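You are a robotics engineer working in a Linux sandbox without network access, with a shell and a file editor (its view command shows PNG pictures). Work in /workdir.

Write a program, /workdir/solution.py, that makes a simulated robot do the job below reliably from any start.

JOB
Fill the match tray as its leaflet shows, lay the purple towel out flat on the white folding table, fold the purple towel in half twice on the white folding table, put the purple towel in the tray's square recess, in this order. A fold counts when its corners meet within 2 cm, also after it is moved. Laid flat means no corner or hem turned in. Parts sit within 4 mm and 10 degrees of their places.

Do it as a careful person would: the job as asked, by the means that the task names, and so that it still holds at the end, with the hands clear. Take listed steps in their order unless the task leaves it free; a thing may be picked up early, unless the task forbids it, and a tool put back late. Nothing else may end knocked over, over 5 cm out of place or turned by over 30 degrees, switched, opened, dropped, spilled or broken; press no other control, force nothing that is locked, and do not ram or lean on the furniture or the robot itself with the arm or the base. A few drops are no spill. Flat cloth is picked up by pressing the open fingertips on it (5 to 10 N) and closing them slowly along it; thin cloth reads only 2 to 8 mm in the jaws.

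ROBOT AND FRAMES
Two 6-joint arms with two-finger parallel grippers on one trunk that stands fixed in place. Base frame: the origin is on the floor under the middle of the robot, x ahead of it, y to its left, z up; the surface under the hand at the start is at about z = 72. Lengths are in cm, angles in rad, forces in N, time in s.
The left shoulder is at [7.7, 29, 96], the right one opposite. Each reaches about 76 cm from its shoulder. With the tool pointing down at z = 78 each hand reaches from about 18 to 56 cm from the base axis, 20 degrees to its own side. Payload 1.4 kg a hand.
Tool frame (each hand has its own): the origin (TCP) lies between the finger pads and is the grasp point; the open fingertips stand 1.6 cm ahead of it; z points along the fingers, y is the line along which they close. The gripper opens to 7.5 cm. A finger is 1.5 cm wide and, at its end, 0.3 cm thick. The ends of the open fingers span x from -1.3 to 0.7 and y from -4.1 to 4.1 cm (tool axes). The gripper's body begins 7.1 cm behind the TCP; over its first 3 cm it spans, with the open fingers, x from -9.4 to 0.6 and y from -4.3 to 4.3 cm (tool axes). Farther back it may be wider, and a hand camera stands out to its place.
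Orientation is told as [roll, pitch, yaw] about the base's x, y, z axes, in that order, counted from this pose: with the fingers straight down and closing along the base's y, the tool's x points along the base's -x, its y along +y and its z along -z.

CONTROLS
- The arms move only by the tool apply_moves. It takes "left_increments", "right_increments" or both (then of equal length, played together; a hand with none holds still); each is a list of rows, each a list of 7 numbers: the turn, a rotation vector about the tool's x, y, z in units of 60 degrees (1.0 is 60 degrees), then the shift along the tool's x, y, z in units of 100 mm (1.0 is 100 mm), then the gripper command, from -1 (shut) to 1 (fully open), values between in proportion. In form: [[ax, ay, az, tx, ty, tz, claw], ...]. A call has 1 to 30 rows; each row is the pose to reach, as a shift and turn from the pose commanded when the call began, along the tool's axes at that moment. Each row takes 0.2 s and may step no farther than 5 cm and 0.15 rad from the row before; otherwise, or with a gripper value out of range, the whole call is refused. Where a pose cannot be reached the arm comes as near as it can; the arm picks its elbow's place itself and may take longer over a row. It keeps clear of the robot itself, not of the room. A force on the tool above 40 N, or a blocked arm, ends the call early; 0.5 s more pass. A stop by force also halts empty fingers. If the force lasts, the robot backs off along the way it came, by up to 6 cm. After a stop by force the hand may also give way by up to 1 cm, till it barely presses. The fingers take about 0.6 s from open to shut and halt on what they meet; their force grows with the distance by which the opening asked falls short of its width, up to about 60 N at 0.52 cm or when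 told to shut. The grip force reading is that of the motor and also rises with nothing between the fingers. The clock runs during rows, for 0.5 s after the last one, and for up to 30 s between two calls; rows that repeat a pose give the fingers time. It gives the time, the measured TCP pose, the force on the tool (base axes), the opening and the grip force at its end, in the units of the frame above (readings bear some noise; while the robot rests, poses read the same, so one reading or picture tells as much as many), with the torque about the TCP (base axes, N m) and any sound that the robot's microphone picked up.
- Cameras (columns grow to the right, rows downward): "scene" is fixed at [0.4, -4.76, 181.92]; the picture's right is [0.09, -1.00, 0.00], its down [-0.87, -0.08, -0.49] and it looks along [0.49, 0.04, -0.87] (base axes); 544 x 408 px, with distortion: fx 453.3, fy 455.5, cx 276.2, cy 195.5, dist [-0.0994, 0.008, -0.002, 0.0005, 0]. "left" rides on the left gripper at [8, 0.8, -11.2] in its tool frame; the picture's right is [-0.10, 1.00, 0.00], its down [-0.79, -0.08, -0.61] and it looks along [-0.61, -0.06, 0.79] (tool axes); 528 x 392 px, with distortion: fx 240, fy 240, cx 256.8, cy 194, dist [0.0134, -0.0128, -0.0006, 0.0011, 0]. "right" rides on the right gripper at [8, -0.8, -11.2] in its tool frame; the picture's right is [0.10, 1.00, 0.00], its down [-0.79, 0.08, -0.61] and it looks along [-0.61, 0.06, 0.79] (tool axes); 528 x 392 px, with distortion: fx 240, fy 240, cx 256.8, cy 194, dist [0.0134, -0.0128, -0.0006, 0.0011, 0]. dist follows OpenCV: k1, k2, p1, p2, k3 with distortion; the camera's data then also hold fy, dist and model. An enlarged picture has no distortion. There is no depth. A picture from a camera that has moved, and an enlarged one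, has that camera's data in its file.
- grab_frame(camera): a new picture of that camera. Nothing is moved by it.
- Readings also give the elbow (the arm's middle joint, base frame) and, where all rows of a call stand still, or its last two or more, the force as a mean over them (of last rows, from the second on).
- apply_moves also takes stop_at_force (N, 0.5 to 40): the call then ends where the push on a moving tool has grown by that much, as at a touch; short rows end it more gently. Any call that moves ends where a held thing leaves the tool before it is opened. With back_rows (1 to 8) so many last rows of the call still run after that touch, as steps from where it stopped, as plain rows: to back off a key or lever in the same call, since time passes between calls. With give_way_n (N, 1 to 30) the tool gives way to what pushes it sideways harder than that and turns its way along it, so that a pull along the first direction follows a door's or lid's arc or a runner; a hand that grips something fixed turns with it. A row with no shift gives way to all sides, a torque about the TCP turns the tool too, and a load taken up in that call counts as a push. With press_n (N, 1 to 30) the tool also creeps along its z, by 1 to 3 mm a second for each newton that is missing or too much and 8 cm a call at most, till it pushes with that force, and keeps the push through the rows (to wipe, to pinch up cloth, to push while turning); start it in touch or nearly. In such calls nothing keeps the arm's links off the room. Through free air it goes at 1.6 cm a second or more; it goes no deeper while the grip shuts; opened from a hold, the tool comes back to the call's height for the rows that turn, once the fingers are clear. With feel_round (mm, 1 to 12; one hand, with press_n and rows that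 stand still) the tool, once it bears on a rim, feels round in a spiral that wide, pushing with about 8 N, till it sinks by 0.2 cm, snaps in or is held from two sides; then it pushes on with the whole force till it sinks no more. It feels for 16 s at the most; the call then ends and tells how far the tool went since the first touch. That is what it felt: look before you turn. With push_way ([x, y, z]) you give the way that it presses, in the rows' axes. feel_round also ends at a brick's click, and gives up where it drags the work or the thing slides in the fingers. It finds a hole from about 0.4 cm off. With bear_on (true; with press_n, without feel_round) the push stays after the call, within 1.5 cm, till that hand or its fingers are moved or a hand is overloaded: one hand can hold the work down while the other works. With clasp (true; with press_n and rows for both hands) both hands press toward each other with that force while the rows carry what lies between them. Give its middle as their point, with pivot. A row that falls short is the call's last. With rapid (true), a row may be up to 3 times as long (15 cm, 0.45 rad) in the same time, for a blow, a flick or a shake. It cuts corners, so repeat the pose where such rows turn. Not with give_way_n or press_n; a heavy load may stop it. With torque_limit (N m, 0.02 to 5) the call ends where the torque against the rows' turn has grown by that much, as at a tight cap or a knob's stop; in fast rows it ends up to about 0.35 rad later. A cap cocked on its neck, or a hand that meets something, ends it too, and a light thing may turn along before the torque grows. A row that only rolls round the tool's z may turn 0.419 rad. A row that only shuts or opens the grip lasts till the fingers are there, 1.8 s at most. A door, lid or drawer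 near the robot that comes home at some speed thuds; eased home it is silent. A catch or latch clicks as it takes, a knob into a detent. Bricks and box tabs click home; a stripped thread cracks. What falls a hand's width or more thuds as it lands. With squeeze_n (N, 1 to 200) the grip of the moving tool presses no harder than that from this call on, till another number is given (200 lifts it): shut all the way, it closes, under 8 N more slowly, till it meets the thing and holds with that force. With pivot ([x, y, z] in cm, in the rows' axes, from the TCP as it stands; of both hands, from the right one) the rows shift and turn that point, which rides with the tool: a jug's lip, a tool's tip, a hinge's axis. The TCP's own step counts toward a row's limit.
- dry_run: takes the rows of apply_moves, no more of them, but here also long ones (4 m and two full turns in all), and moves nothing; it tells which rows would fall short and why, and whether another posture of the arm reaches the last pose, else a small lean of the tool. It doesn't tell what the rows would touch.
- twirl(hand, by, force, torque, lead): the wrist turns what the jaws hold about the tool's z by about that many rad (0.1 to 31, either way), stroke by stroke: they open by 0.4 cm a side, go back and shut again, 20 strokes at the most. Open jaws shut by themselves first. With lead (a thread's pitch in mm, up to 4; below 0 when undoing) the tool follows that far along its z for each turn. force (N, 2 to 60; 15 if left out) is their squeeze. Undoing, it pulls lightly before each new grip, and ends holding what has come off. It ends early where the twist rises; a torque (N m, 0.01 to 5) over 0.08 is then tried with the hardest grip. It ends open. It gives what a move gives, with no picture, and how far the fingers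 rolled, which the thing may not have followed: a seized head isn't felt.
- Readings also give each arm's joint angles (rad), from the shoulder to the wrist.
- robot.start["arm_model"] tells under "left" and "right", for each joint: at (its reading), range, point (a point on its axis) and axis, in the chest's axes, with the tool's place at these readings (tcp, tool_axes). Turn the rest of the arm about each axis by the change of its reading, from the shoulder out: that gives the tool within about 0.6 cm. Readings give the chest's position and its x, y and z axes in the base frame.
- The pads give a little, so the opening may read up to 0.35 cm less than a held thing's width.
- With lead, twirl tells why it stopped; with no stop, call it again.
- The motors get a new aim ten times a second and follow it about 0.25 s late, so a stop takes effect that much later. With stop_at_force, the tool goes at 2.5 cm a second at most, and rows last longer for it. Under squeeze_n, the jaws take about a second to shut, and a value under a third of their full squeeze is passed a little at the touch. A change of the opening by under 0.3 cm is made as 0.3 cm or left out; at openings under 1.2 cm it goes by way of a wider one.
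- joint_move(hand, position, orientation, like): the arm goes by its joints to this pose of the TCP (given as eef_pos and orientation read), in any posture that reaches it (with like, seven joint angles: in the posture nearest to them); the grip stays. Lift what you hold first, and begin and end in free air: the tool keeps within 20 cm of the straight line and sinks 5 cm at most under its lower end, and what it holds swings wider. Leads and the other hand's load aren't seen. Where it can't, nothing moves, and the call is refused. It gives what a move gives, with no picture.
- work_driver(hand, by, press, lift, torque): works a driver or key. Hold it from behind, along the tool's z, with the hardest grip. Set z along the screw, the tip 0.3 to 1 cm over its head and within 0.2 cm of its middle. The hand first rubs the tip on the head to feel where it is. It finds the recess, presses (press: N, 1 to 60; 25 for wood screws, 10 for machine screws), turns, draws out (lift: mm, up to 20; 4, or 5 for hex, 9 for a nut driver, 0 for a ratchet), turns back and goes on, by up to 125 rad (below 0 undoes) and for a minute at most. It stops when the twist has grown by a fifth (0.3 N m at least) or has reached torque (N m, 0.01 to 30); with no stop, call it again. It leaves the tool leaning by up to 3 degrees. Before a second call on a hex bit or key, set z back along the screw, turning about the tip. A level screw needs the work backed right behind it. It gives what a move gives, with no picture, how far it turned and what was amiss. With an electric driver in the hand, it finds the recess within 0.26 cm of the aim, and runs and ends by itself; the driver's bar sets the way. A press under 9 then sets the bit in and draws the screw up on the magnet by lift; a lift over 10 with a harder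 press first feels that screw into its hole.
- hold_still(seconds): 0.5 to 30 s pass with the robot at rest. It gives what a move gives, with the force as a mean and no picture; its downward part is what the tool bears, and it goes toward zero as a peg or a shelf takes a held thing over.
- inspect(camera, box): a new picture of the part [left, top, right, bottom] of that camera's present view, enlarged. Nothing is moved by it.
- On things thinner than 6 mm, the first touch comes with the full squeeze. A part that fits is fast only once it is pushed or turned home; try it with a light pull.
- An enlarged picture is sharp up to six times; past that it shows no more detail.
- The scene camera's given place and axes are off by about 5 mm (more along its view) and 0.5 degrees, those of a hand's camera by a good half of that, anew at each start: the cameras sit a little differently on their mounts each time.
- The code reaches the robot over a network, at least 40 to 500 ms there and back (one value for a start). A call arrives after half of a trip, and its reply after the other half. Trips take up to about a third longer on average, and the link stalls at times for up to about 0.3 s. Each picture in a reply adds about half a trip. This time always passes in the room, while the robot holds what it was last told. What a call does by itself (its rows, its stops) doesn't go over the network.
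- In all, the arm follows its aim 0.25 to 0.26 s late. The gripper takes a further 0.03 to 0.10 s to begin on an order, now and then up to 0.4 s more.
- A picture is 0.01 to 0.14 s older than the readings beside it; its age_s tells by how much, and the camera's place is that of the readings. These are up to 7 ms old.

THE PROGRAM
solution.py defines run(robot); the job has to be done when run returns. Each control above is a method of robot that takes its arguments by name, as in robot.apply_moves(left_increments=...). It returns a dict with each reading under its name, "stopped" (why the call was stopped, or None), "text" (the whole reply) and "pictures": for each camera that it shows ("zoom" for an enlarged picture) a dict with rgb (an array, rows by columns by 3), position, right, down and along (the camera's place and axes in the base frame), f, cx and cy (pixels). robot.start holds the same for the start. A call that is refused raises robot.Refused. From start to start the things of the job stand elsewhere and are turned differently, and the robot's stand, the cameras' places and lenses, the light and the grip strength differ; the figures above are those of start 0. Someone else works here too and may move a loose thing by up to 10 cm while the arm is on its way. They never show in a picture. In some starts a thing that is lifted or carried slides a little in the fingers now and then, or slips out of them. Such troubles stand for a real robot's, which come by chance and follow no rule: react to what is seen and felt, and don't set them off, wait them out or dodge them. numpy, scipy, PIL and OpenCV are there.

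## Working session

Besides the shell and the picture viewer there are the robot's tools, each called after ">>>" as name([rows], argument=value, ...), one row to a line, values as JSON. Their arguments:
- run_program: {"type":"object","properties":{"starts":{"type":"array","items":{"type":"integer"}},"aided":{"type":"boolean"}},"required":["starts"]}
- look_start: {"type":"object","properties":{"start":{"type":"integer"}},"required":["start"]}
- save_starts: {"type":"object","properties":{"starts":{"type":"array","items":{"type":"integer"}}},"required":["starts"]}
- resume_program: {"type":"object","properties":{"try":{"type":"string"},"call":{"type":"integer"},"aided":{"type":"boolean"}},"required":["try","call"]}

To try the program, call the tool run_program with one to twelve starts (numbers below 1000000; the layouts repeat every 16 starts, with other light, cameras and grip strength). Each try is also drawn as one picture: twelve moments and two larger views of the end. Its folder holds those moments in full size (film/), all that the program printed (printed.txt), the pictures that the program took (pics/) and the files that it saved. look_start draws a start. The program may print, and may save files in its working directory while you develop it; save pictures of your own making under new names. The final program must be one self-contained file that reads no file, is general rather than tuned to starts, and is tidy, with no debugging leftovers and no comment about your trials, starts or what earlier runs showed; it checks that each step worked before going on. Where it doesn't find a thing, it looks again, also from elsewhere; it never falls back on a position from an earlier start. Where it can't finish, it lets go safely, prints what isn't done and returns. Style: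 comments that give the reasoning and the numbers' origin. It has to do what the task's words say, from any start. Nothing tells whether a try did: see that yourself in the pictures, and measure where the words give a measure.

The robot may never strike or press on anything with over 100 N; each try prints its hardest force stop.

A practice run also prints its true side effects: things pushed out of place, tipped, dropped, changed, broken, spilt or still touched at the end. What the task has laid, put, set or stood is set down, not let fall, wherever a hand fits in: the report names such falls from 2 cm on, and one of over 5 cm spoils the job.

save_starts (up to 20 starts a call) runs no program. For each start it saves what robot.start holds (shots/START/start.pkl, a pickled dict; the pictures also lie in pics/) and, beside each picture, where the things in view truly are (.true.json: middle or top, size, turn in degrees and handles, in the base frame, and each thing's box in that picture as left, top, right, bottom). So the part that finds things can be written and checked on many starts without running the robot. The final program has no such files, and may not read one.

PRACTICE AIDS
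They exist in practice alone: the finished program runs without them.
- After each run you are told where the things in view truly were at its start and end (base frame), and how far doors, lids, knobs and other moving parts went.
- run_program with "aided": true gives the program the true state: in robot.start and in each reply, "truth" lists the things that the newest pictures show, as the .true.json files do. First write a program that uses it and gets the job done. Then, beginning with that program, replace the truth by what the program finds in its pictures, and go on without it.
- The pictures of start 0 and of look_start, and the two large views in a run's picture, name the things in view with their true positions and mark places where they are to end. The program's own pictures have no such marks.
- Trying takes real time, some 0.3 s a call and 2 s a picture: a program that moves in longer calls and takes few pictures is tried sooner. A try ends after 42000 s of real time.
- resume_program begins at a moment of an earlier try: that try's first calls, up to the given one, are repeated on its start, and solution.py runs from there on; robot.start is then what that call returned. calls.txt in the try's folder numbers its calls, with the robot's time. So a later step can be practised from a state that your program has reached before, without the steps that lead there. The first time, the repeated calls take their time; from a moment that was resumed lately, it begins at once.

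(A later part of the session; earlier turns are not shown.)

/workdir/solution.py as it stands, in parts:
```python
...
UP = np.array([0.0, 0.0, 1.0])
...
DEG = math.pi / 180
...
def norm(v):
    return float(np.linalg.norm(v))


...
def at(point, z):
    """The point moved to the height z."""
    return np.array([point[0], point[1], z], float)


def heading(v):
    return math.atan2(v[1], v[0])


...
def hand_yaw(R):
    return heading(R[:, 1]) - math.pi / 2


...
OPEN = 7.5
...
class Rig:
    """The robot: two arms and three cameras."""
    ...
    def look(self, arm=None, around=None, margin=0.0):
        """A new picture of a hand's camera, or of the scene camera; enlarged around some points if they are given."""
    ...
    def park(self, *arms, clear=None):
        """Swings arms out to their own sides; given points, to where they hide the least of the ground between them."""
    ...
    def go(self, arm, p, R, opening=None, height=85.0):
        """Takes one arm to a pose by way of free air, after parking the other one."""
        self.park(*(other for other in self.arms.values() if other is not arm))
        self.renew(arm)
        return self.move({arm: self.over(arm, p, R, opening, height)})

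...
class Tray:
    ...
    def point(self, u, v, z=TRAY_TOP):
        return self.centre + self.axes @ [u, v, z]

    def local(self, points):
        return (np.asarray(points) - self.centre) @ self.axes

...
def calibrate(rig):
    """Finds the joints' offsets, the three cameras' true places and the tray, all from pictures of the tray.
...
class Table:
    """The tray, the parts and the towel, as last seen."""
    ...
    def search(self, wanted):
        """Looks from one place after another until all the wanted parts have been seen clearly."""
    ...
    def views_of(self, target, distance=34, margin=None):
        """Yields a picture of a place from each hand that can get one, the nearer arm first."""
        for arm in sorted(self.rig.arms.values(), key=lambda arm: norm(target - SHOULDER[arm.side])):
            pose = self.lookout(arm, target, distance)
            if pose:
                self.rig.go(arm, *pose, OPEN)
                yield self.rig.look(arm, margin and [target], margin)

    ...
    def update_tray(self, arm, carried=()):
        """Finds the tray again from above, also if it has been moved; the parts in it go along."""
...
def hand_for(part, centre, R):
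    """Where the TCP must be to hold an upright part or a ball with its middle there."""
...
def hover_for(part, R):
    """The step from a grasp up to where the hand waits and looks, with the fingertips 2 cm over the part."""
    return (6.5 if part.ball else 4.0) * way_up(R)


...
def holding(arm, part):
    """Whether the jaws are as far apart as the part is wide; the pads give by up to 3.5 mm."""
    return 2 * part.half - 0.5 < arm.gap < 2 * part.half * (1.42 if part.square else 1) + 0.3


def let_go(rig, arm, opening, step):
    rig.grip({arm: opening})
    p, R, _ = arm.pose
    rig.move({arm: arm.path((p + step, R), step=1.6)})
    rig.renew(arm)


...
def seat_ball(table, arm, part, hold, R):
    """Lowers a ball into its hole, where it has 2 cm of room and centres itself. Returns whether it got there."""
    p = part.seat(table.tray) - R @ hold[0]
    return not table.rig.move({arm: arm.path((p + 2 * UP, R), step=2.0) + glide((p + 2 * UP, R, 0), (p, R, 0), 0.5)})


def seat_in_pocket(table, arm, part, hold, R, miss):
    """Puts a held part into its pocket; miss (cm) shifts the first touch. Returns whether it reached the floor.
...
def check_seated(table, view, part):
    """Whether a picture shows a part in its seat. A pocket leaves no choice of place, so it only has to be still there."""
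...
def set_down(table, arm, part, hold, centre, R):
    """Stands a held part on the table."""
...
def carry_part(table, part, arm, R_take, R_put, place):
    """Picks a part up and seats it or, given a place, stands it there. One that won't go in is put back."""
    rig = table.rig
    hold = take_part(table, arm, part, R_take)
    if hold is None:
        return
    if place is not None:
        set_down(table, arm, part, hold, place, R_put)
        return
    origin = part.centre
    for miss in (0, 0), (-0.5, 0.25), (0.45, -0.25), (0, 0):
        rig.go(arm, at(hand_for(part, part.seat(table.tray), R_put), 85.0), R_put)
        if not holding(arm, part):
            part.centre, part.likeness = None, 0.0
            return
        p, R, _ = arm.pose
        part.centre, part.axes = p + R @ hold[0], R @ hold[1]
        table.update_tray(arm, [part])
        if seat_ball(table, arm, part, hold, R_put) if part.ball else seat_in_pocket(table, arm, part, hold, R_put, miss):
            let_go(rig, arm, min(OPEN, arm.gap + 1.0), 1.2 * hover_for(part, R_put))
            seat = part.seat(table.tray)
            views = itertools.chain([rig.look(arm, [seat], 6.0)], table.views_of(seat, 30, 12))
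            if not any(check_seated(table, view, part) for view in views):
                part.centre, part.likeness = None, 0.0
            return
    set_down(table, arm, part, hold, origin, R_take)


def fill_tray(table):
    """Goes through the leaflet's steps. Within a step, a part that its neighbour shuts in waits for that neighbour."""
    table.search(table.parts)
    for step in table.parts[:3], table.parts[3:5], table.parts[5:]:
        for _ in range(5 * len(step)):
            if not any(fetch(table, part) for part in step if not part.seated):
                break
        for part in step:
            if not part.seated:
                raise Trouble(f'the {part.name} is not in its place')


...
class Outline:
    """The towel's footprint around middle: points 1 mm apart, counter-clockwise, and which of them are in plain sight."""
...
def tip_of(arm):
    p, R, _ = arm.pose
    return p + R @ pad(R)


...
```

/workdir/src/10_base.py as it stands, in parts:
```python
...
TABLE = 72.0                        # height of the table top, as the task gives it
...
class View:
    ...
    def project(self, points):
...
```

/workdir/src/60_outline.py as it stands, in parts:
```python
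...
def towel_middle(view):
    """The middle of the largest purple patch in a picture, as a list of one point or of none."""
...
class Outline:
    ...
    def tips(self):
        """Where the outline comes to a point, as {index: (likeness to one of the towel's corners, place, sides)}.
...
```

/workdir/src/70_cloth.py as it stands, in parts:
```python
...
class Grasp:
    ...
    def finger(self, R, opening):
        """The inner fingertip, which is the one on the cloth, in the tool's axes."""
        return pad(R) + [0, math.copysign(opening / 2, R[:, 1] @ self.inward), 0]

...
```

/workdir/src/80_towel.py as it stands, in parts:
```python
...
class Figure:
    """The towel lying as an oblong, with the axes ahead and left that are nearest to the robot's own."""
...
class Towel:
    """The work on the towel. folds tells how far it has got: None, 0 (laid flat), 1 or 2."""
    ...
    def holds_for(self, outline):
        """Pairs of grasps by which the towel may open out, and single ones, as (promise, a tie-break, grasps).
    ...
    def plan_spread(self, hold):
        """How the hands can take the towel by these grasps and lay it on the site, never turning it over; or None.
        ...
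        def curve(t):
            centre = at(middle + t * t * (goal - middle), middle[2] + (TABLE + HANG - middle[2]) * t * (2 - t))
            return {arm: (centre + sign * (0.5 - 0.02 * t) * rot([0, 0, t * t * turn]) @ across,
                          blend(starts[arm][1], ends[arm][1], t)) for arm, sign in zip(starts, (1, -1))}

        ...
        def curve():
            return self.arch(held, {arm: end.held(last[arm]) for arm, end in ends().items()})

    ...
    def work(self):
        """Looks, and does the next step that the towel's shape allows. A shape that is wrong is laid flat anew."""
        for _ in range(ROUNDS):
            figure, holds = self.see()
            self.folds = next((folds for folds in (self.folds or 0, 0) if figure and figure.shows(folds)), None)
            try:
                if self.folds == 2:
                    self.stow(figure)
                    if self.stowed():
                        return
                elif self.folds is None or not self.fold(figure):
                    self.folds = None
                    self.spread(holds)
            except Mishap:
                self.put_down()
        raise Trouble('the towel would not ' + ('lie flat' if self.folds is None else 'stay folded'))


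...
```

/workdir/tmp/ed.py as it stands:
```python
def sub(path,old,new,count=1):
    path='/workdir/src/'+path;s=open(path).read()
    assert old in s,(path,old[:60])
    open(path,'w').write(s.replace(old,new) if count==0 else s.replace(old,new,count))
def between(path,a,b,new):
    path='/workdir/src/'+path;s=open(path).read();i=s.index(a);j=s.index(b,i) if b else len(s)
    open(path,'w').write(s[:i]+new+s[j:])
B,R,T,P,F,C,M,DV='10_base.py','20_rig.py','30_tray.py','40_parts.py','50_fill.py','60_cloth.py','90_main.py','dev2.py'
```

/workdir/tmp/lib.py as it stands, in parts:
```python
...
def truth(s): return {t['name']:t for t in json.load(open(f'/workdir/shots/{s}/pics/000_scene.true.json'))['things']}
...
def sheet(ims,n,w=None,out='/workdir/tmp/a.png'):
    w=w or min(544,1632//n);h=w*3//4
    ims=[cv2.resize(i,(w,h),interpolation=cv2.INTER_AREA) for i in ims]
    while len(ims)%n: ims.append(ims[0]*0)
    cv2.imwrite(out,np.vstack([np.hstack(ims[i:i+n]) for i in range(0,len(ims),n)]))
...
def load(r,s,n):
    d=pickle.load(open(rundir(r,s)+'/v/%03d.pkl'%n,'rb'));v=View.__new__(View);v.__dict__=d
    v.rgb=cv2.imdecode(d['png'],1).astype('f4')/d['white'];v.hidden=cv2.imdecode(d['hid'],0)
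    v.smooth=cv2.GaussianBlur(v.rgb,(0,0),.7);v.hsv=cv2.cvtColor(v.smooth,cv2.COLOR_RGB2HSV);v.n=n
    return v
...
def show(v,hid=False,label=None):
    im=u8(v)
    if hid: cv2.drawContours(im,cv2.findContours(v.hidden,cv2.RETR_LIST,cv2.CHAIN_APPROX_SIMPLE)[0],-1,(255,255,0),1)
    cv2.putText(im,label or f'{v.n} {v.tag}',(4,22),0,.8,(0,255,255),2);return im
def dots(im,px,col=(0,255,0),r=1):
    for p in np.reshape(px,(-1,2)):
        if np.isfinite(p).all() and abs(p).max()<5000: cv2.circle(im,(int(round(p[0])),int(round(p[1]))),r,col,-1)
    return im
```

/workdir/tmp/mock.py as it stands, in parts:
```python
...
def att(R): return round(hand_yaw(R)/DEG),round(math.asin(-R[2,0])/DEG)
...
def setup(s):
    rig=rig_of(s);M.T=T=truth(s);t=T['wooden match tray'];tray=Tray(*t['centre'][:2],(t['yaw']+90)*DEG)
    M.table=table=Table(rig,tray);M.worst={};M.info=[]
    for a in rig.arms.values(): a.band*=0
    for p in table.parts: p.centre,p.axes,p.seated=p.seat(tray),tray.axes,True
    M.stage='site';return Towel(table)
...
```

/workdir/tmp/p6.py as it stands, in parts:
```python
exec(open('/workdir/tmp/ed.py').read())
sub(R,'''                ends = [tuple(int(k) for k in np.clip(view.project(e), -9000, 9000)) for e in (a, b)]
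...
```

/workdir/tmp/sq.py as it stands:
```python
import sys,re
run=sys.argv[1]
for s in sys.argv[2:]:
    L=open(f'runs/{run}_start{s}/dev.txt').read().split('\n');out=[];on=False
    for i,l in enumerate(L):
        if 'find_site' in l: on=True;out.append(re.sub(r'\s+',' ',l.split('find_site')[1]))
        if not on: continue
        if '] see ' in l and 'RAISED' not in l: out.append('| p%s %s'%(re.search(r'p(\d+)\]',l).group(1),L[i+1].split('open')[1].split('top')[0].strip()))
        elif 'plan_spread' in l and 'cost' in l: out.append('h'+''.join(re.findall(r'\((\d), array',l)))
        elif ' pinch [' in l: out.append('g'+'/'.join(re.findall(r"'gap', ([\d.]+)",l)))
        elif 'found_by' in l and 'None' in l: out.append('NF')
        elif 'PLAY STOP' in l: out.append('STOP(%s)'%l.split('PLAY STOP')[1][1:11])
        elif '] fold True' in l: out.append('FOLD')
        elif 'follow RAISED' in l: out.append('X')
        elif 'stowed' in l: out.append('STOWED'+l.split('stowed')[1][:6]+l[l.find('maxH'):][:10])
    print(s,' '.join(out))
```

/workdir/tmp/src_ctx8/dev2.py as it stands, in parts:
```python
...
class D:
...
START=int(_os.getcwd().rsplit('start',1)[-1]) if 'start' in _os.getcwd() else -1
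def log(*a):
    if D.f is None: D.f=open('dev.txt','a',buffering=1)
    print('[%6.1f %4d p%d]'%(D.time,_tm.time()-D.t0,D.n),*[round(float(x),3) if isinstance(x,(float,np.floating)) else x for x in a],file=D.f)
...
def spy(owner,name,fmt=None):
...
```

```bash
cd /workdir && sed -n 150,360p src/30_tray.py
```

```text
    def fit(self, view, turn, shift, reaches):
        """The view with its camera moved so that the tray, where it is taken to be, meets its edges in the picture.

        turn and shift tell how far the camera may be off. Also returns how much of the outline fits.
        """
        edges = self.EDGES @ self.axes.T
        edges[0] += self.centre
        # Where the tray's outer wall shows, its top edge is wood against wood.
        used = ~(self.OUTER & (((view.c - edges[0]) * edges[2]).sum(1) > -1))
        edges, outer, wood = edges[:, used], self.OUTER[used, None], view.tint(18, 26, 0.13, 0.1)    # glare pales it

        def contrast(inner, beyond, deep):
            # Wood is redder than felt and shadow, and far less blue than the table.
            return np.where(outer, (beyond - inner)[..., 2], (inner - beyond)[..., 0]) * (sample(wood, deep) > 0.5)

        change, quality = fit_edges(lambda x: (view.moved(x), edges), np.zeros(6), np.repeat([turn, shift], 3),
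                                    reaches, contrast)
        return view.moved(change), quality

    def as_seen(self, view, fitted):
        """Where the tray is if the camera is at view's place, given the view fitted to this tray."""
        turn = view.R @ fitted.R.T
        middle = view.c + turn @ (self.point(0, 0) - fitted.c)
        return Tray(middle[0], middle[1], heading(turn @ self.axes[:, 0]))


# -------------------------------------------------------------------------------------------------- calibration

APEX = np.array([0.68, 0.13, 1.53])     # the point of a fingertip that stands out in its hand's picture (y past the pad)
WIDE = (1.3, 0.9, 0.5, 0.3, 0.15)       # search reaches (cm) after a rough guess


def vantage(arm, target, yaw, tilt, distance, off_axis=17 * DEG):
    """The tool pose that shows a point from that far away; by default where the fingers leave the picture free."""
    R = attitude(yaw, tilt)
    return target - R @ (distance * np.array([-math.sin(off_axis), 0, math.cos(off_axis)]) + arm.eye), R


def bare_table(*views, towel_too=False):
    """A chart of the table, and on it how far (cm) each place is from anything that is not plain, white table.

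    With towel_too, the towel and its shadow count as table.
    """
    chart, bare = Chart((10, -70), (75, 80), 0.5), False
    for view in views:
        white = (view.hsv[..., 2] > 0.55) & (view.hsv[..., 1] < 0.2) & (view.hidden == 0)
        bare |= chart.draw(view, white.astype(np.float32), TABLE) > 0.6
        if towel_too:
            bare |= cv2.dilate(chart.draw(view, purple(view), TABLE), np.ones((7, 7), np.uint8)) > 0.5
    return chart, cv2.distanceTransform(np.pad(bare, 1).astype(np.uint8), cv2.DIST_L2, 5)[1:-1, 1:-1] * chart.cell


def fingertips(rig, arm):
    """Where the two open fingertips are in their hand's picture; None unless both stand against something plain."""
    p, R, _ = arm.pose
    apexes = [APEX * [1, sign, 1] + [0, sign * arm.gap / 2, 0] for sign in (-1, 1)]
    view = arm.camera(np.zeros(3), np.eye(3), rig.look(arm, [p + R @ apex for apex in apexes], 1.6))
    value, pixels = view.hsv[..., 2], []
    grid = np.stack(np.meshgrid(*map(np.arange, view.size)), -1)
    for apex in apexes:
        expected, scale = view.project(apex), view.scale(apex)
        ahead = unit(view.project(apex + [0.05, 0, 0.1]) - expected)
        near = np.linalg.norm(grid - expected, axis=-1) < 1.4 * scale
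        dark, bright = np.percentile(value[near], [4, 60])
        finger = (near & (value < (dark + bright) / 2)).astype(np.uint8)
        contours = cv2.findContours(finger, cv2.RETR_EXTERNAL, cv2.CHAIN_APPROX_NONE)[0]
        if bright - dark < 0.2 or not contours:
            return None
        contour = max(contours, key=cv2.contourArea)[:, 0].astype(float)
        reach = contour @ ahead
        tip = contour[reach > reach.max() - 0.06 * scale].mean(0)
        tip += ahead * (reach.max() + 0.5 - tip @ ahead)
        # A true tip is a wedge of about 100 degrees with nothing else dark around it.
        around = np.linalg.norm(grid - tip, axis=-1) < 0.5 * scale
        if norm(tip - expected) > 1.1 * scale or not 0.23 < finger[around].mean() < 0.34:
            return None
        pixels.append(tip)
    # A shift of the camera moves both tips alike.
    apart = np.diff(pixels - view.project(apexes), axis=0)[0] / view.scale(apexes[0])
    return (view, np.array(apexes), np.array(pixels)) if abs(apart[0]) < 0.55 and abs(apart[1]) < 0.2 else None


def measure_fingertips(rig, arm, chart, room):
    """Holds the open fingers over the barest stretches of table until their tips have been measured."""
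    options = []
    for turn, reach, tilt in itertools.product(range(-70, 71, 10), range(34, 66, 4), (0, 20)):
        target = at(SHOULDER[arm.side] + reach * toward(turn * DEG), TABLE)
        p, R = vantage(arm, target, turn * DEG, tilt * DEG, 29 + tilt / 2, 30 * DEG)
        if arm.slack(p, R) > 0.1 and p[0] > 27:
            behind = [target + k * (8 + tilt / 8) * R[:, 1] for k in (-1, 1)]
            options.append((min(sample(room, chart.pixels(behind)).min(), 8) - 0.02 * reach, p, R))
    options.sort(key=lambda option: -option[0])
    for _, p, R in options[:12:3]:
        rig.go(arm, p, R, OPEN)
        tips = fingertips(rig, arm)
        if tips:
            return tips
    return None


def tray_postures(rig, arm, tray):
    """Safe tool poses that show the tray, near ones first, and as unlike each other as may be."""
    target = tray.point(2, 0)
    radial = heading(target - SHOULDER[arm.side])
    poses = []
    for distance in 29, 36, 44, 52, 60:
        for turn, tilt in itertools.product((0, -25, 25, -55, 55), (0, 12, 24, 36, 45)):
            p, R = vantage(arm, target, radial + turn * DEG, tilt * DEG, distance)
            if (85 < p[2] < 99 and arm.slack(p, R) > 0.12 and (p + R @ arm.eye)[2] > 93 and p[0] > 24
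                    and tray.local(p)[0] < 12):
                poses.append((p, R))
        if len(poses) >= 10:
            break
    postures = np.array([arm.joints(*pose)[0] * [2, 2, 2, 1, 1, 0.6] for pose in poses])
    order = [0] if poses else []
    while len(order) < min(len(poses), 7):
        order.append(int(np.linalg.norm(postures[:, None] - postures[order], axis=-1).min(1).argmax()))
    return [poses[i] for i in order]


def calibrate(rig):
    """Finds the joints' offsets, the three cameras' true places and the tray, all from pictures of the tray.

    The readings are off by up to 6 degrees, but nearly all of that is one constant for each joint.
    """
    left, right = rig.arms.values()
    tray = Tray.spot(rig.look())
    rig.park(left, right, clear=tray and tray.corners())
    overview = rig.look()
    tray = (Tray.spot(overview) or tray or search_with_hand(rig, right, Tray.spot)
            or search_with_hand(rig, left, Tray.spot))
    if tray is None:
        raise Trouble('the tray was not found')
    scene = rig.look(None, tray.corners(), 4.0)
    fitted, scene_quality = tray.fit(scene, 0.01, 0.7, WIDE)
    if scene_quality > 0.4:
        tray = tray.as_seen(scene, fitted)
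    tips, sights = {}, []
    for arm in left, right:
        tips[arm] = measure_fingertips(rig, arm, *bare_table(overview))
        count = 0
        for p, R in tray_postures(rig, arm, tray):
            rig.go(arm, p, R)
            view = rig.look(arm, tray.corners(), 4.0)
            rough = Tray.spot(view, tray)
            if rough:
                fitted, quality = rough.fit(view, 0.08, 2.0, WIDE)
                if quality > 0.5:
                    sights.append((arm, arm.read, rough.local(fitted.c), rough.axes.T @ fitted.R))
                    count += 1
            if count == 3:
                break
        if count < 2:
            raise Trouble(f'the {arm.side} camera could not measure the tray')
    tray = adjust(rig, tray, sights, tips)
    fitted, quality = tray.fit(scene, 0.01, 0.7, WIDE)
    if quality > 0.4:
        rig.scene.c, rig.scene.R = fitted.c, fitted.R
    return tray


def adjust(rig, tray, sights, tips):
    """Solves for the tray's pose and, for each arm, its joint offsets, its camera's place and the TCP's error."""
    arms = list(rig.arms.values())
    first = np.array([*tray.centre[:2], tray.yaw] + [0.0] * 30)
    # How far each may be off, as the task describes them: degrees at the wrist, yet only millimetres at the TCP.
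    spread = np.array([0.9, 0.9, 0.009] + 2 * ([0.007] * 3 + [0.032] * 3 + [0.3] * 3 + [0.005] * 3 + [0.1] * 3))

    def unpack(x):
        copies = {arm: copy.copy(arm) for arm in arms}
        for (arm, other), own in zip(copies.items(), x[3:].reshape(2, 15)):
            other.eye, other.eye_axes = arm.eye + own[6:9], rot(own[9:12]) @ arm.eye_axes
            other.trim(SAG + own[:6], own[12:])
        return Tray(*x[:3]), copies

    def misfit(x):
        tray, copies = unpack(x)
        errors = []
        for arm, read, place, axes in sights:
            p, R = copies[arm].pose_at(read)
            eye, eye_axes = p + R @ copies[arm].eye, R @ copies[arm].eye_axes
            sight = (TRAY_TOP * UP - place) @ axes
            # The joints' play leaves 1.2 mm and 0.25 degrees unexplained; a far, slanting view tells less.
            far = max(1.0, (norm(sight) / 30) ** 2)
            errors += [(eye + eye_axes @ sight - tray.point(0, 0)) / (0.12 + 0.002 * norm(sight) * far),
                       rotvec(tray.axes @ axes @ eye_axes.T) / (0.0045 * far)]
        for arm in arms:
            if tips[arm]:
                view, apexes, pixels = tips[arm]
                view = copies[arm].camera(np.zeros(3), np.eye(3), view)
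                errors.append((view.project(apexes) - pixels).ravel() / view.scale(apexes[0]) / 0.015)
        errors = np.concatenate(errors)
        return np.r_[(x - first) / spread, errors / (1 + (errors / 3) ** 2) ** 0.25]     # outliers count for less

    tray, copies = unpack(least_squares(misfit, first, x_scale=spread).x)
    for arm, other in copies.items():
        arm.offset, arm.shift, arm.eye, arm.eye_axes = other.offset, other.shift, other.eye, other.eye_axes
    return tray


def search_with_hand(rig, arm, find):
    """Sweeps a hand's camera over the table until find(view) gives something."""
    result = None
    for turn in 0, 35, 70:
        yaw = (turn - 10) * DEG * (-1 if arm.side == 'left' else 1)
        rig.go(arm, at(SHOULDER[arm.side] + 38 * toward(yaw), 97.0), attitude(yaw, 15 * DEG))
        result = find(rig.look(arm))
        if result:
            break
    return result
```

```bash
cd /workdir && cat > src/90_main.py <<'EOF'


# ------------------------------------------------------------------------------------------------------ the job

STEPS = ('fill the tray', 'lay the towel flat', 'fold it in half', 'fold it in half again', 'put it in the recess')


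def review(table):
    """Looks into the tray once more. A part that no picture shows in its seat counts as not seated again."""
    unseen = table.parts
    views = itertools.chain(*(table.views_of(table.tray.point(u, 0), 30, 16) for u in (10, 15)))
    while unseen and (view := next(views, None)):
        unseen = [part for part in unseen if not check_seated(table, view, part)]
    for part in unseen:
        part.centre, part.likeness = None, 0.0
    return not unseen


def run(robot):
    rig, towel, undone = Rig(robot), None, STEPS
    try:
        table = Table(rig, calibrate(rig))
        fill_tray(table)
        undone, towel = STEPS[1:], Towel(table)
        towel.work()
        undone, towel = STEPS[:1], None
        if not review(table):
            fill_tray(table)
        print('The job is done.')
    except (Trouble, robot.Refused) as trouble:
        if towel and towel.folds is not None:
            undone = undone[towel.folds + 1:]
        print(f'Stopped, because {trouble}. Not done: {", ".join(undone)}.')
    rig.park(*rig.arms.values())
EOF
python3 - <<'EOF'
exec(open('/workdir/tmp/ed.py').read())
between(F,"    origin = part.centre\n    for miss","def fill_tray",'''    origin = part.centre
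    try:
        for miss in (0, 0), (-0.5, 0.25), (0.45, -0.25), (0, 0):
            rig.go(arm, at(hand_for(part, part.seat(table.tray), R_put), 85.0), R_put)
            if not holding(arm, part):
                break
            p, R, _ = arm.pose
            part.centre, part.axes = p + R @ hold[0], R @ hold[1]
            table.update_tray(arm, [part])
            if seat_ball(table, arm, part, hold, R_put) if part.ball else seat_in_pocket(table, arm, part, hold, R_put, miss):
                let_go(rig, arm, min(OPEN, arm.gap + 1.0), 1.2 * hover_for(part, R_put))
                seat = part.seat(table.tray)
                views = itertools.chain([rig.look(arm, [seat], 6.0)], table.views_of(seat, 30, 12))
                any(check_seated(table, view, part) for view in views)
                break
    finally:
        if arm.opening == 0 and holding(arm, part):
            set_down(table, arm, part, hold, origin, R_take)
        elif not part.seated:
            part.centre, part.likeness = None, 0.0


''')
sub('80_towel.py',"            except Mishap:\n","            except (Mishap, self.rig.robot.Refused):\n")
EOF
cat > tmp/hooks.py <<'EOF'

def tw(): return D.truth.get('purple towel',{})
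def own(): return np.array(tw().get('own_corners',np.zeros((4,3))),float)
def tilt_of(R): return round(hand_yaw(R)/DEG),round(math.asin(-R[2,0])/DEG)
def spread4():
    o=own();return 'maxH %.2f max3 %.2f'%(max(norm((a-b)[:2]) for a in o for b in o),max(norm(a-b) for a in o for b in o))
def corners_line(): return ['open',tw().get('lies_open',0),'top',tw().get('top_z'),own().tolist(),spread4()]
_oblong=Outline.oblong
def _ob(r):
    c=_oblong(r);f=c is not None and Figure(c);o=own()
    log('   outline area %.0f seen %.2f miss %.2f wavy %.2f'%(r.area,r.seen.mean(),getattr(r,'missing',9),getattr(r,'wavy',9)),f and (np.array(f.depths),np.array(f.widths)),
        'err',f and np.array([np.linalg.norm((o-k)[:,:2],axis=1).min() for k in c]))
    return c
Outline.oblong=_ob
spy(Towel,'see',lambda r,s:['folds',s.folds,bool(r[0]),[round(h[0],2) for h in sorted(r[1],reverse=True)[:4]],'\n      TRUE',*corners_line()])
spy(Towel,'find_site',lambda r,s:[r.middle,heading(r.ahead)/DEG])
spy(Towel,'plan_spread',lambda r,s,h:[[(len(g.sides),g.point[:2]) for g in h],r and ['cost',round(float(r[0]),1),'way',r[5][0].round(1),[(a.side,tilt_of(r[1][a]),tilt_of(r[2][a])) for a in r[1]]]])
spy(Grasp,'found_by',lambda r,s,rig,arm:[arm.side,s.point,r and r.point-s.point,'to true',r and (lambda d:d[np.linalg.norm(d[:,:2],axis=1).argmin()])(own()-r.point)])
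spy(G,'pinch',lambda r,rig,g,ax:[[(a.side,tilt_of(ax[a]),'gap',round(a.gap,2),'tip',tip_of(a),'bite',r[a]) for a in r]])
spy(G,'follow',lambda r,rig,curve,rows,start=0,end=1.:[rows,[(a.side[0],tip_of(a),'off',tip_of(a)-s[0],round(a.gap,2)) for a,s in curve(end).items()]])
spy(Towel,'fold');spy(Towel,'put_down');spy(Towel,'spread');spy(G,'review')
spy(Towel,'stowed',lambda r,s:[r,'END',s.table.tray.local(own()).round(1).tolist(),spread4(),'top',tw().get('top_z'),'\n     CORNERS',*corners_line()])
_move2=Rig.move
def _m2(self,paths,*a,**k):
    r=_move2(self,paths,*a,**k);f=_sys._getframe(1)
    if f.f_code.co_name in('pinch','release'):
        for arm in paths:
            g=f.f_locals['grasps'][arm];R=f.f_locals['axes'][arm];p,Q,_=arm.pose
            fi=g.finger(R,arm.gap);fo=fi*[1,-1,1];i,o=p+Q@fi-g.point,p+Q@fo-g.point
            log('      ',f.f_code.co_name,arm.side[0],'inner %.2f z %.2f outer %.2f z %.2f gap %.2f'%(i@g.inward,i[2],o@g.inward,o[2],arm.gap),'F',arm.force)
    return r
Rig.move=_m2
_follow=follow
def follow(rig,curve,rows,start=0.,end=1.):
    _follow(rig,curve,rows,start,end)
    who=_sys._getframe(1).f_code.co_name
    if SHOTS and (who=='stow' or who=='fold' and rows in(4,7) or who=='spread' and rows in(18,)):
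        D.tag=who+' %d'%rows
        arms=list(curve(0))
        if who=='stow' or who=='fold': [rig.look(a,[tip_of(a)],8) for a in arms]
        if who!='fold' and rows>10: rig.look(None,[tip_of(a)-8*UP for a in arms],20)
        D.tag='';log('   own',own().tolist(),spread4())
SHOTS=True
EOF
cat > tmp/e8.py <<'EOF'

CLOTH_ONLY=(4,5,12,20,21,28,36,37,44,52,53,60)
ROUNDS=9
if START in CLOTH_ONLY:
    def fill_tray(table): table.search(table.parts)
    def review(table): return True
_run=run
def run(robot):
    try: _run(robot)
    except Exception as e:
        log(_tb.format_exc()); print('error',repr(e))
    D.rig.look();log('FINAL CORNERS',*corners_line());print(spread4())
EOF
./build.sh src/[1-9]0_*.py src/dev2.py tmp/hooks.py tmp/e8.py && python3 -c "import ast;ast.parse(open('solution.py').read())" && cat tmp/u1.py && ls runs | tail -40
```

```text
exec(open('/workdir/tmp/lib.py').read())
def setup(v,s):
    rig=rig_of(s%16);T=v.truth['wooden match tray'];tray=Tray(*T['centre'][:2],(T['yaw']+90)*DEG)
    table=Table(rig,tray)
    for p in table.parts: p.centre,p.axes,p.seated=p.seat(tray),tray.axes,True
    tw=Towel.__new__(Towel);tw.table,tw.rig=table,rig;tw.hands=dict(zip(rig.arms.values(),(1,-1)));tw.tried=[];tw.folds=None
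    tw.site=Figure.upright(at((39,tray.point(0,44)[1]),TABLE),TOWEL/2,0.)
    return tw
if __name__=='__main__':
  ims=[]
  for r,s,n in eval(sys.argv[1]):
    v=load(r,s,n);tw=setup(v,s);m=towel_middle(v)[0];t0=time.time()
    o=Outline([v],m,28,1);tw.middle=o.middle;im=show(v,label=f'{s}/{n}')
    dots(im,v.project(np.c_[o.points,np.full(len(o.points),TABLE)][::5]),(255,255,0))
    for i,(q,p,sd) in o.tips().items():
        px=v.project(p);cv2.putText(im,'%.2f'%q,(int(px[0]),int(px[1])),0,.6,(0,0,255),2)
    c=o.oblong();print(s,n,'area %.0f'%o.area,'seen',o.seen.all(),None if c is None else (np.round(Figure(c).depths,1),np.round(Figure(c).widths,1)),'miss %.2f wavy %.2f'%(getattr(o,'missing',9),getattr(o,'wavy',9)))
    if len(sys.argv)>3:
      for k,h in enumerate(tw.holds_for(o)):
        p=tw.plan_spread(h)
        if p:
            for a,g in p[1].items():
                px=v.project(g.point);cv2.circle(im,px.astype(int).tolist(),9,(0,255,0) if a.side=='left' else (255,0,0),2)
            print('   hold',k,'cost %.1f'%p[0],'way',p[5][0],[(a.side[0],len(g.sides),g.point[:2],round(hand_yaw(p[2][a])/DEG),round(math.asin(-p[2][a][2,0])/DEG),'->',round(hand_yaw(p[4][a])/DEG),round(math.asin(-p[4][a][2,0])/DEG)) for a,g in p[1].items()],'%.1fs'%(time.time()-t0))
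            break
    ims.append(im)
  sheet(ims,int(sys.argv[2]))
009_start7
010_start0
010_start11
010_start12
010_start14
010_start20
010_start21
010_start28
010_start3
010_start4
010_start5
010_start7
010_start9
011_start0
011_start1
011_start11
011_start20
011_start21
011_start28
011_start3
011_start5
011_start6
011_start7
011_start8
011_start9
012_start4
013_start0
013_start1
013_start10
013_start11
013_start12
013_start13
013_start14
013_start15
013_start3
013_start4
013_start6
013_start8
014_start12
014_start4
```

```bash
cd /workdir && python3 tmp/sq.py 011 0 1 3 5 6 7 8 9 11 20 21 28 | cut -c1-110
cat > tmp/u1.py <<'EOF'
__name__='x';exec(open('/workdir/tmp/mock.py').read())
ims=[]
for r,s,n in eval(sys.argv[1]):
    v=load(r,s,n);tw=setup(s%16);m=towel_middle(v)[0];t0=time.time()
    o=Outline([v],m,28,1);tw.middle=m;im=show(v,label=f'{s}/{n}')
    dots(im,v.project(np.c_[o.points,np.full(len(o.points),TABLE)][::5]),(255,255,0))
    for i,(q,p,sd) in o.tips().items():
        px=v.project(p);cv2.putText(im,'%.2f'%q,(int(px[0]),int(px[1])),0,.6,(0,0,255),2)
    H=sorted(tw.holds_for(o),reverse=True)
    print(s,n,v.cam,'area %.0f'%o.area,'seen',o.seen.all(),[round(h[0],2) for h in H[:5]])
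    for k,(q,_,h) in enumerate(H):
        p=tw.plan_spread(h)
        if p:
            for a,g in p[3].items():
                px=v.project(g.point);cv2.circle(im,px.astype(int).tolist(),9,(0,255,0) if a.side=='left' else (255,0,0),2)
            print('   hold',k,'cost %.1f'%p[0],'way',p[5][0].round(1),[(a.side[0],len(g.sides),g.point[:2],att(p[1][a]),att(p[2][a])) for a,g in p[3].items()],'%.1fs'%(time.time()-t0))
            break
    ims.append(im)
sheet(ims,int(sys.argv[2]))
EOF
```

```text
0  [45. 34. 72.] -40.0 | p135 0.36 h22 g0.38/0.29 STOP(fell short) | p141 1.0 h22 NF | p145 1.0 h22 g0.23/0.11
1  [43. 15. 72.] -16.0 | p137 0.35 h21 g0.46/0.38 | p143 0.89 h22 g0.23/0.3 | p149 1.0 g0.3/0.42 FOLD | p157 0
3  [41. 28. 72.] -16.0 | p137 0.39 h2 NF | p142 0.39 h2 NF | p147 0.39 h2 NF | p152 0.39 h22 NF | p158 0.39 h2
5  [40. 8. 72.] 0.0 | p130 0.36 h2 g0.41 | p136 0.52 h21 g0.33/0.41 | p144 0.67 h21 g0.44/0.41 | p152 0.53 h22
6  [45. 25. 72.] -32.0 | p135 0.39 h22 g0.43/0.63 | p141 0.79 h22 g0.36/0.28 | p149 1.0 h22 g0.42/0.25 STOP(st
7  [41. 24. 72.] -8.0 | p131 0.43 h21 g0.41/0.42 | p137 0.83 h22 g0.34/0.0 X | p141 0.85 h22 g0.34/0.0 X | p14
8  [42. 11. 72.] -8.0 | p137 0.36 h22 NF | p143 0.36 h2 g0.3 | p149 0.48 h22 g0.22/0.44 | p157 0.45 h21 STOP(f
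9  [45. 29. 72.] -40.0 | p137 0.36 h22 NF | p143 0.36 h2 g0.29 | p149 0.49 h2 g0.31 | p155 0.32 h2 g0.0 X | p1
11  [41. 21. 72.] -8.0 | p138 0.41 h22 NF | p144 0.41 h22 NF | p150 0.41 h22 NF | p156 0.41 h22 NF | p162 0.41
20  [44. 20. 72.] -24.0 | p17 0.41 h22 NF | p21 0.41 h22 NF | p25 0.41 h22 NF | p29 0.41 h22 g0.39/0.28 | p35 
21  [41. 15. 72.] -8.0 | p17 0.36 h22 g0.45/0.39 | p23 0.76 h22 g0.34/0.28 | p29 1.0 g0.25/0.28 FOLD | p37 0.5
28  [41. 13. 72.] -8.0 | p19 0.36 h22 NF | p25 0.36 h22 g0.46/0.3 | p31 0.63 h22 g0.43/0.0 X | p35 0.63 h22 g0
```

```bash
cd /workdir && time python3 tmp/u1.py "[(11,0,134),(11,1,136),(11,3,136),(11,5,129),(11,6,134),(11,7,130),(11,8,136),(11,9,136),(11,11,137),(11,20,16),(11,21,16),(11,28,18)]" 4
```

```text
0 134 scene area 218 seen True [np.float64(0.29), 0.25, 0.06, 0.05, 0.05]
   hold 9 cost 0.9 way 1.0 [('l', 2, array([62.75,  9.25]), (-26, 31), (-45, 10))] 9.1s
1 136 scene area 226 seen True [0.28, np.float64(0.26), np.float64(0.13), 0.08, 0.07]
   hold 6 cost 0.5 way 1.0 [('r', 2, array([ 53.24, -11.85]), (-18, 10), (45, 18))] 6.9s
3 136 right area 243 seen True [0.1, 0.05, 0.04, 0.03, 0.03]
   hold 3 cost 1.5 way -1.0 [('l', 2, array([60.9 , 24.56]), (-19, 18), (37, 2)), ('r', 2, array([48.49, 11.19]), (46, 31), (-233, 18))] 4.2s
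5 129 left area 212 seen True [0.27, 0.26, 0.06, 0.06, 0.06]
   hold 6 cost 0.6 way 1.0 [('l', 2, array([57.35,  3.96]), (-26, 25), (-45, 10))] 11.9s
6 134 scene area 252 seen True [0.16, 0.16, 0.08, 0.07, 0.05]
   hold 0 cost 2.4 way -1.0 [('l', 2, array([65.68, 10.56]), (-13, 37), (45, 2)), ('r', 2, array([53.12, -0.66]), (66, 37), (-225, 31))] 1.0s
7 130 scene area 270 seen True [0.37, 0.34, 0.27, np.float64(0.25), np.float64(0.25)]
   hold 0 cost 2.8 way -1.0 [('l', 2, array([58.39,  9.64]), (-14, 31), (35, 2)), ('r', 1, array([47.12, -0.1 ]), (30, 43), (90, 31))] 1.8s
8 136 left area 206 seen True [0.22, np.float64(0.08), 0.06, 0.05, 0.05]
   hold 6 cost 2.4 way 1.0 [('l', 2, array([57.24,  4.37]), (-17, 31), (-35, 10)), ('r', 2, array([ 57.58, -11.96]), (89, 31), (45, 43))] 12.7s
9 136 left area 204 seen True [0.23, 0.12, 0.05, 0.05, 0.05]
   hold 6 cost 4.3 way 1.0 [('l', 2, array([62.64,  9.38]), (-9, 31), (-33, 10)), ('r', 2, array([62.02, -8.37]), (35, 43), (47, 43))] 7.2s
11 137 right area 258 seen True [0.19, 0.18, 0.14, np.float64(0.14), 0.06]
   hold 0 cost 2.7 way -1.0 [('l', 2, array([59.21, 25.13]), (-25, 18), (27, 10)), ('r', 1, array([47.46, 17.82]), (6, 43), (82, 37))] 1.1s
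20 16 scene area 259 seen True [0.4, 0.33, 0.32, np.float64(0.21), 0.08]
   hold 0 cost 2.6 way -1.0 [('l', 2, array([64.08,  9.  ]), (-7, 37), (45, 2)), ('r', 2, array([50.33, -0.94]), (70, 43), (-225, 31))] 1.1s
21 16 scene area 221 seen True [0.24, np.float64(0.17), 0.07, 0.07, 0.06]
   hold 3 cost 1.6 way -1.0 [('l', 2, array([47.2 , -0.73]), (77, -7), (45, -15)), ('r', 2, array([ 51.23, -18.65]), (-11, 10), (-35, 2))] 6.0s
28 18 left area 210 seen True [0.24, 0.06, 0.05, 0.05, 0.05]
   hold 6 cost 0.9 way 1.0 [('l', 2, array([57.53, -0.97]), (-26, 31), (-45, 10))] 10.7s
real	1m23.293s
user	1m19.758s
sys	0m1.152s
```

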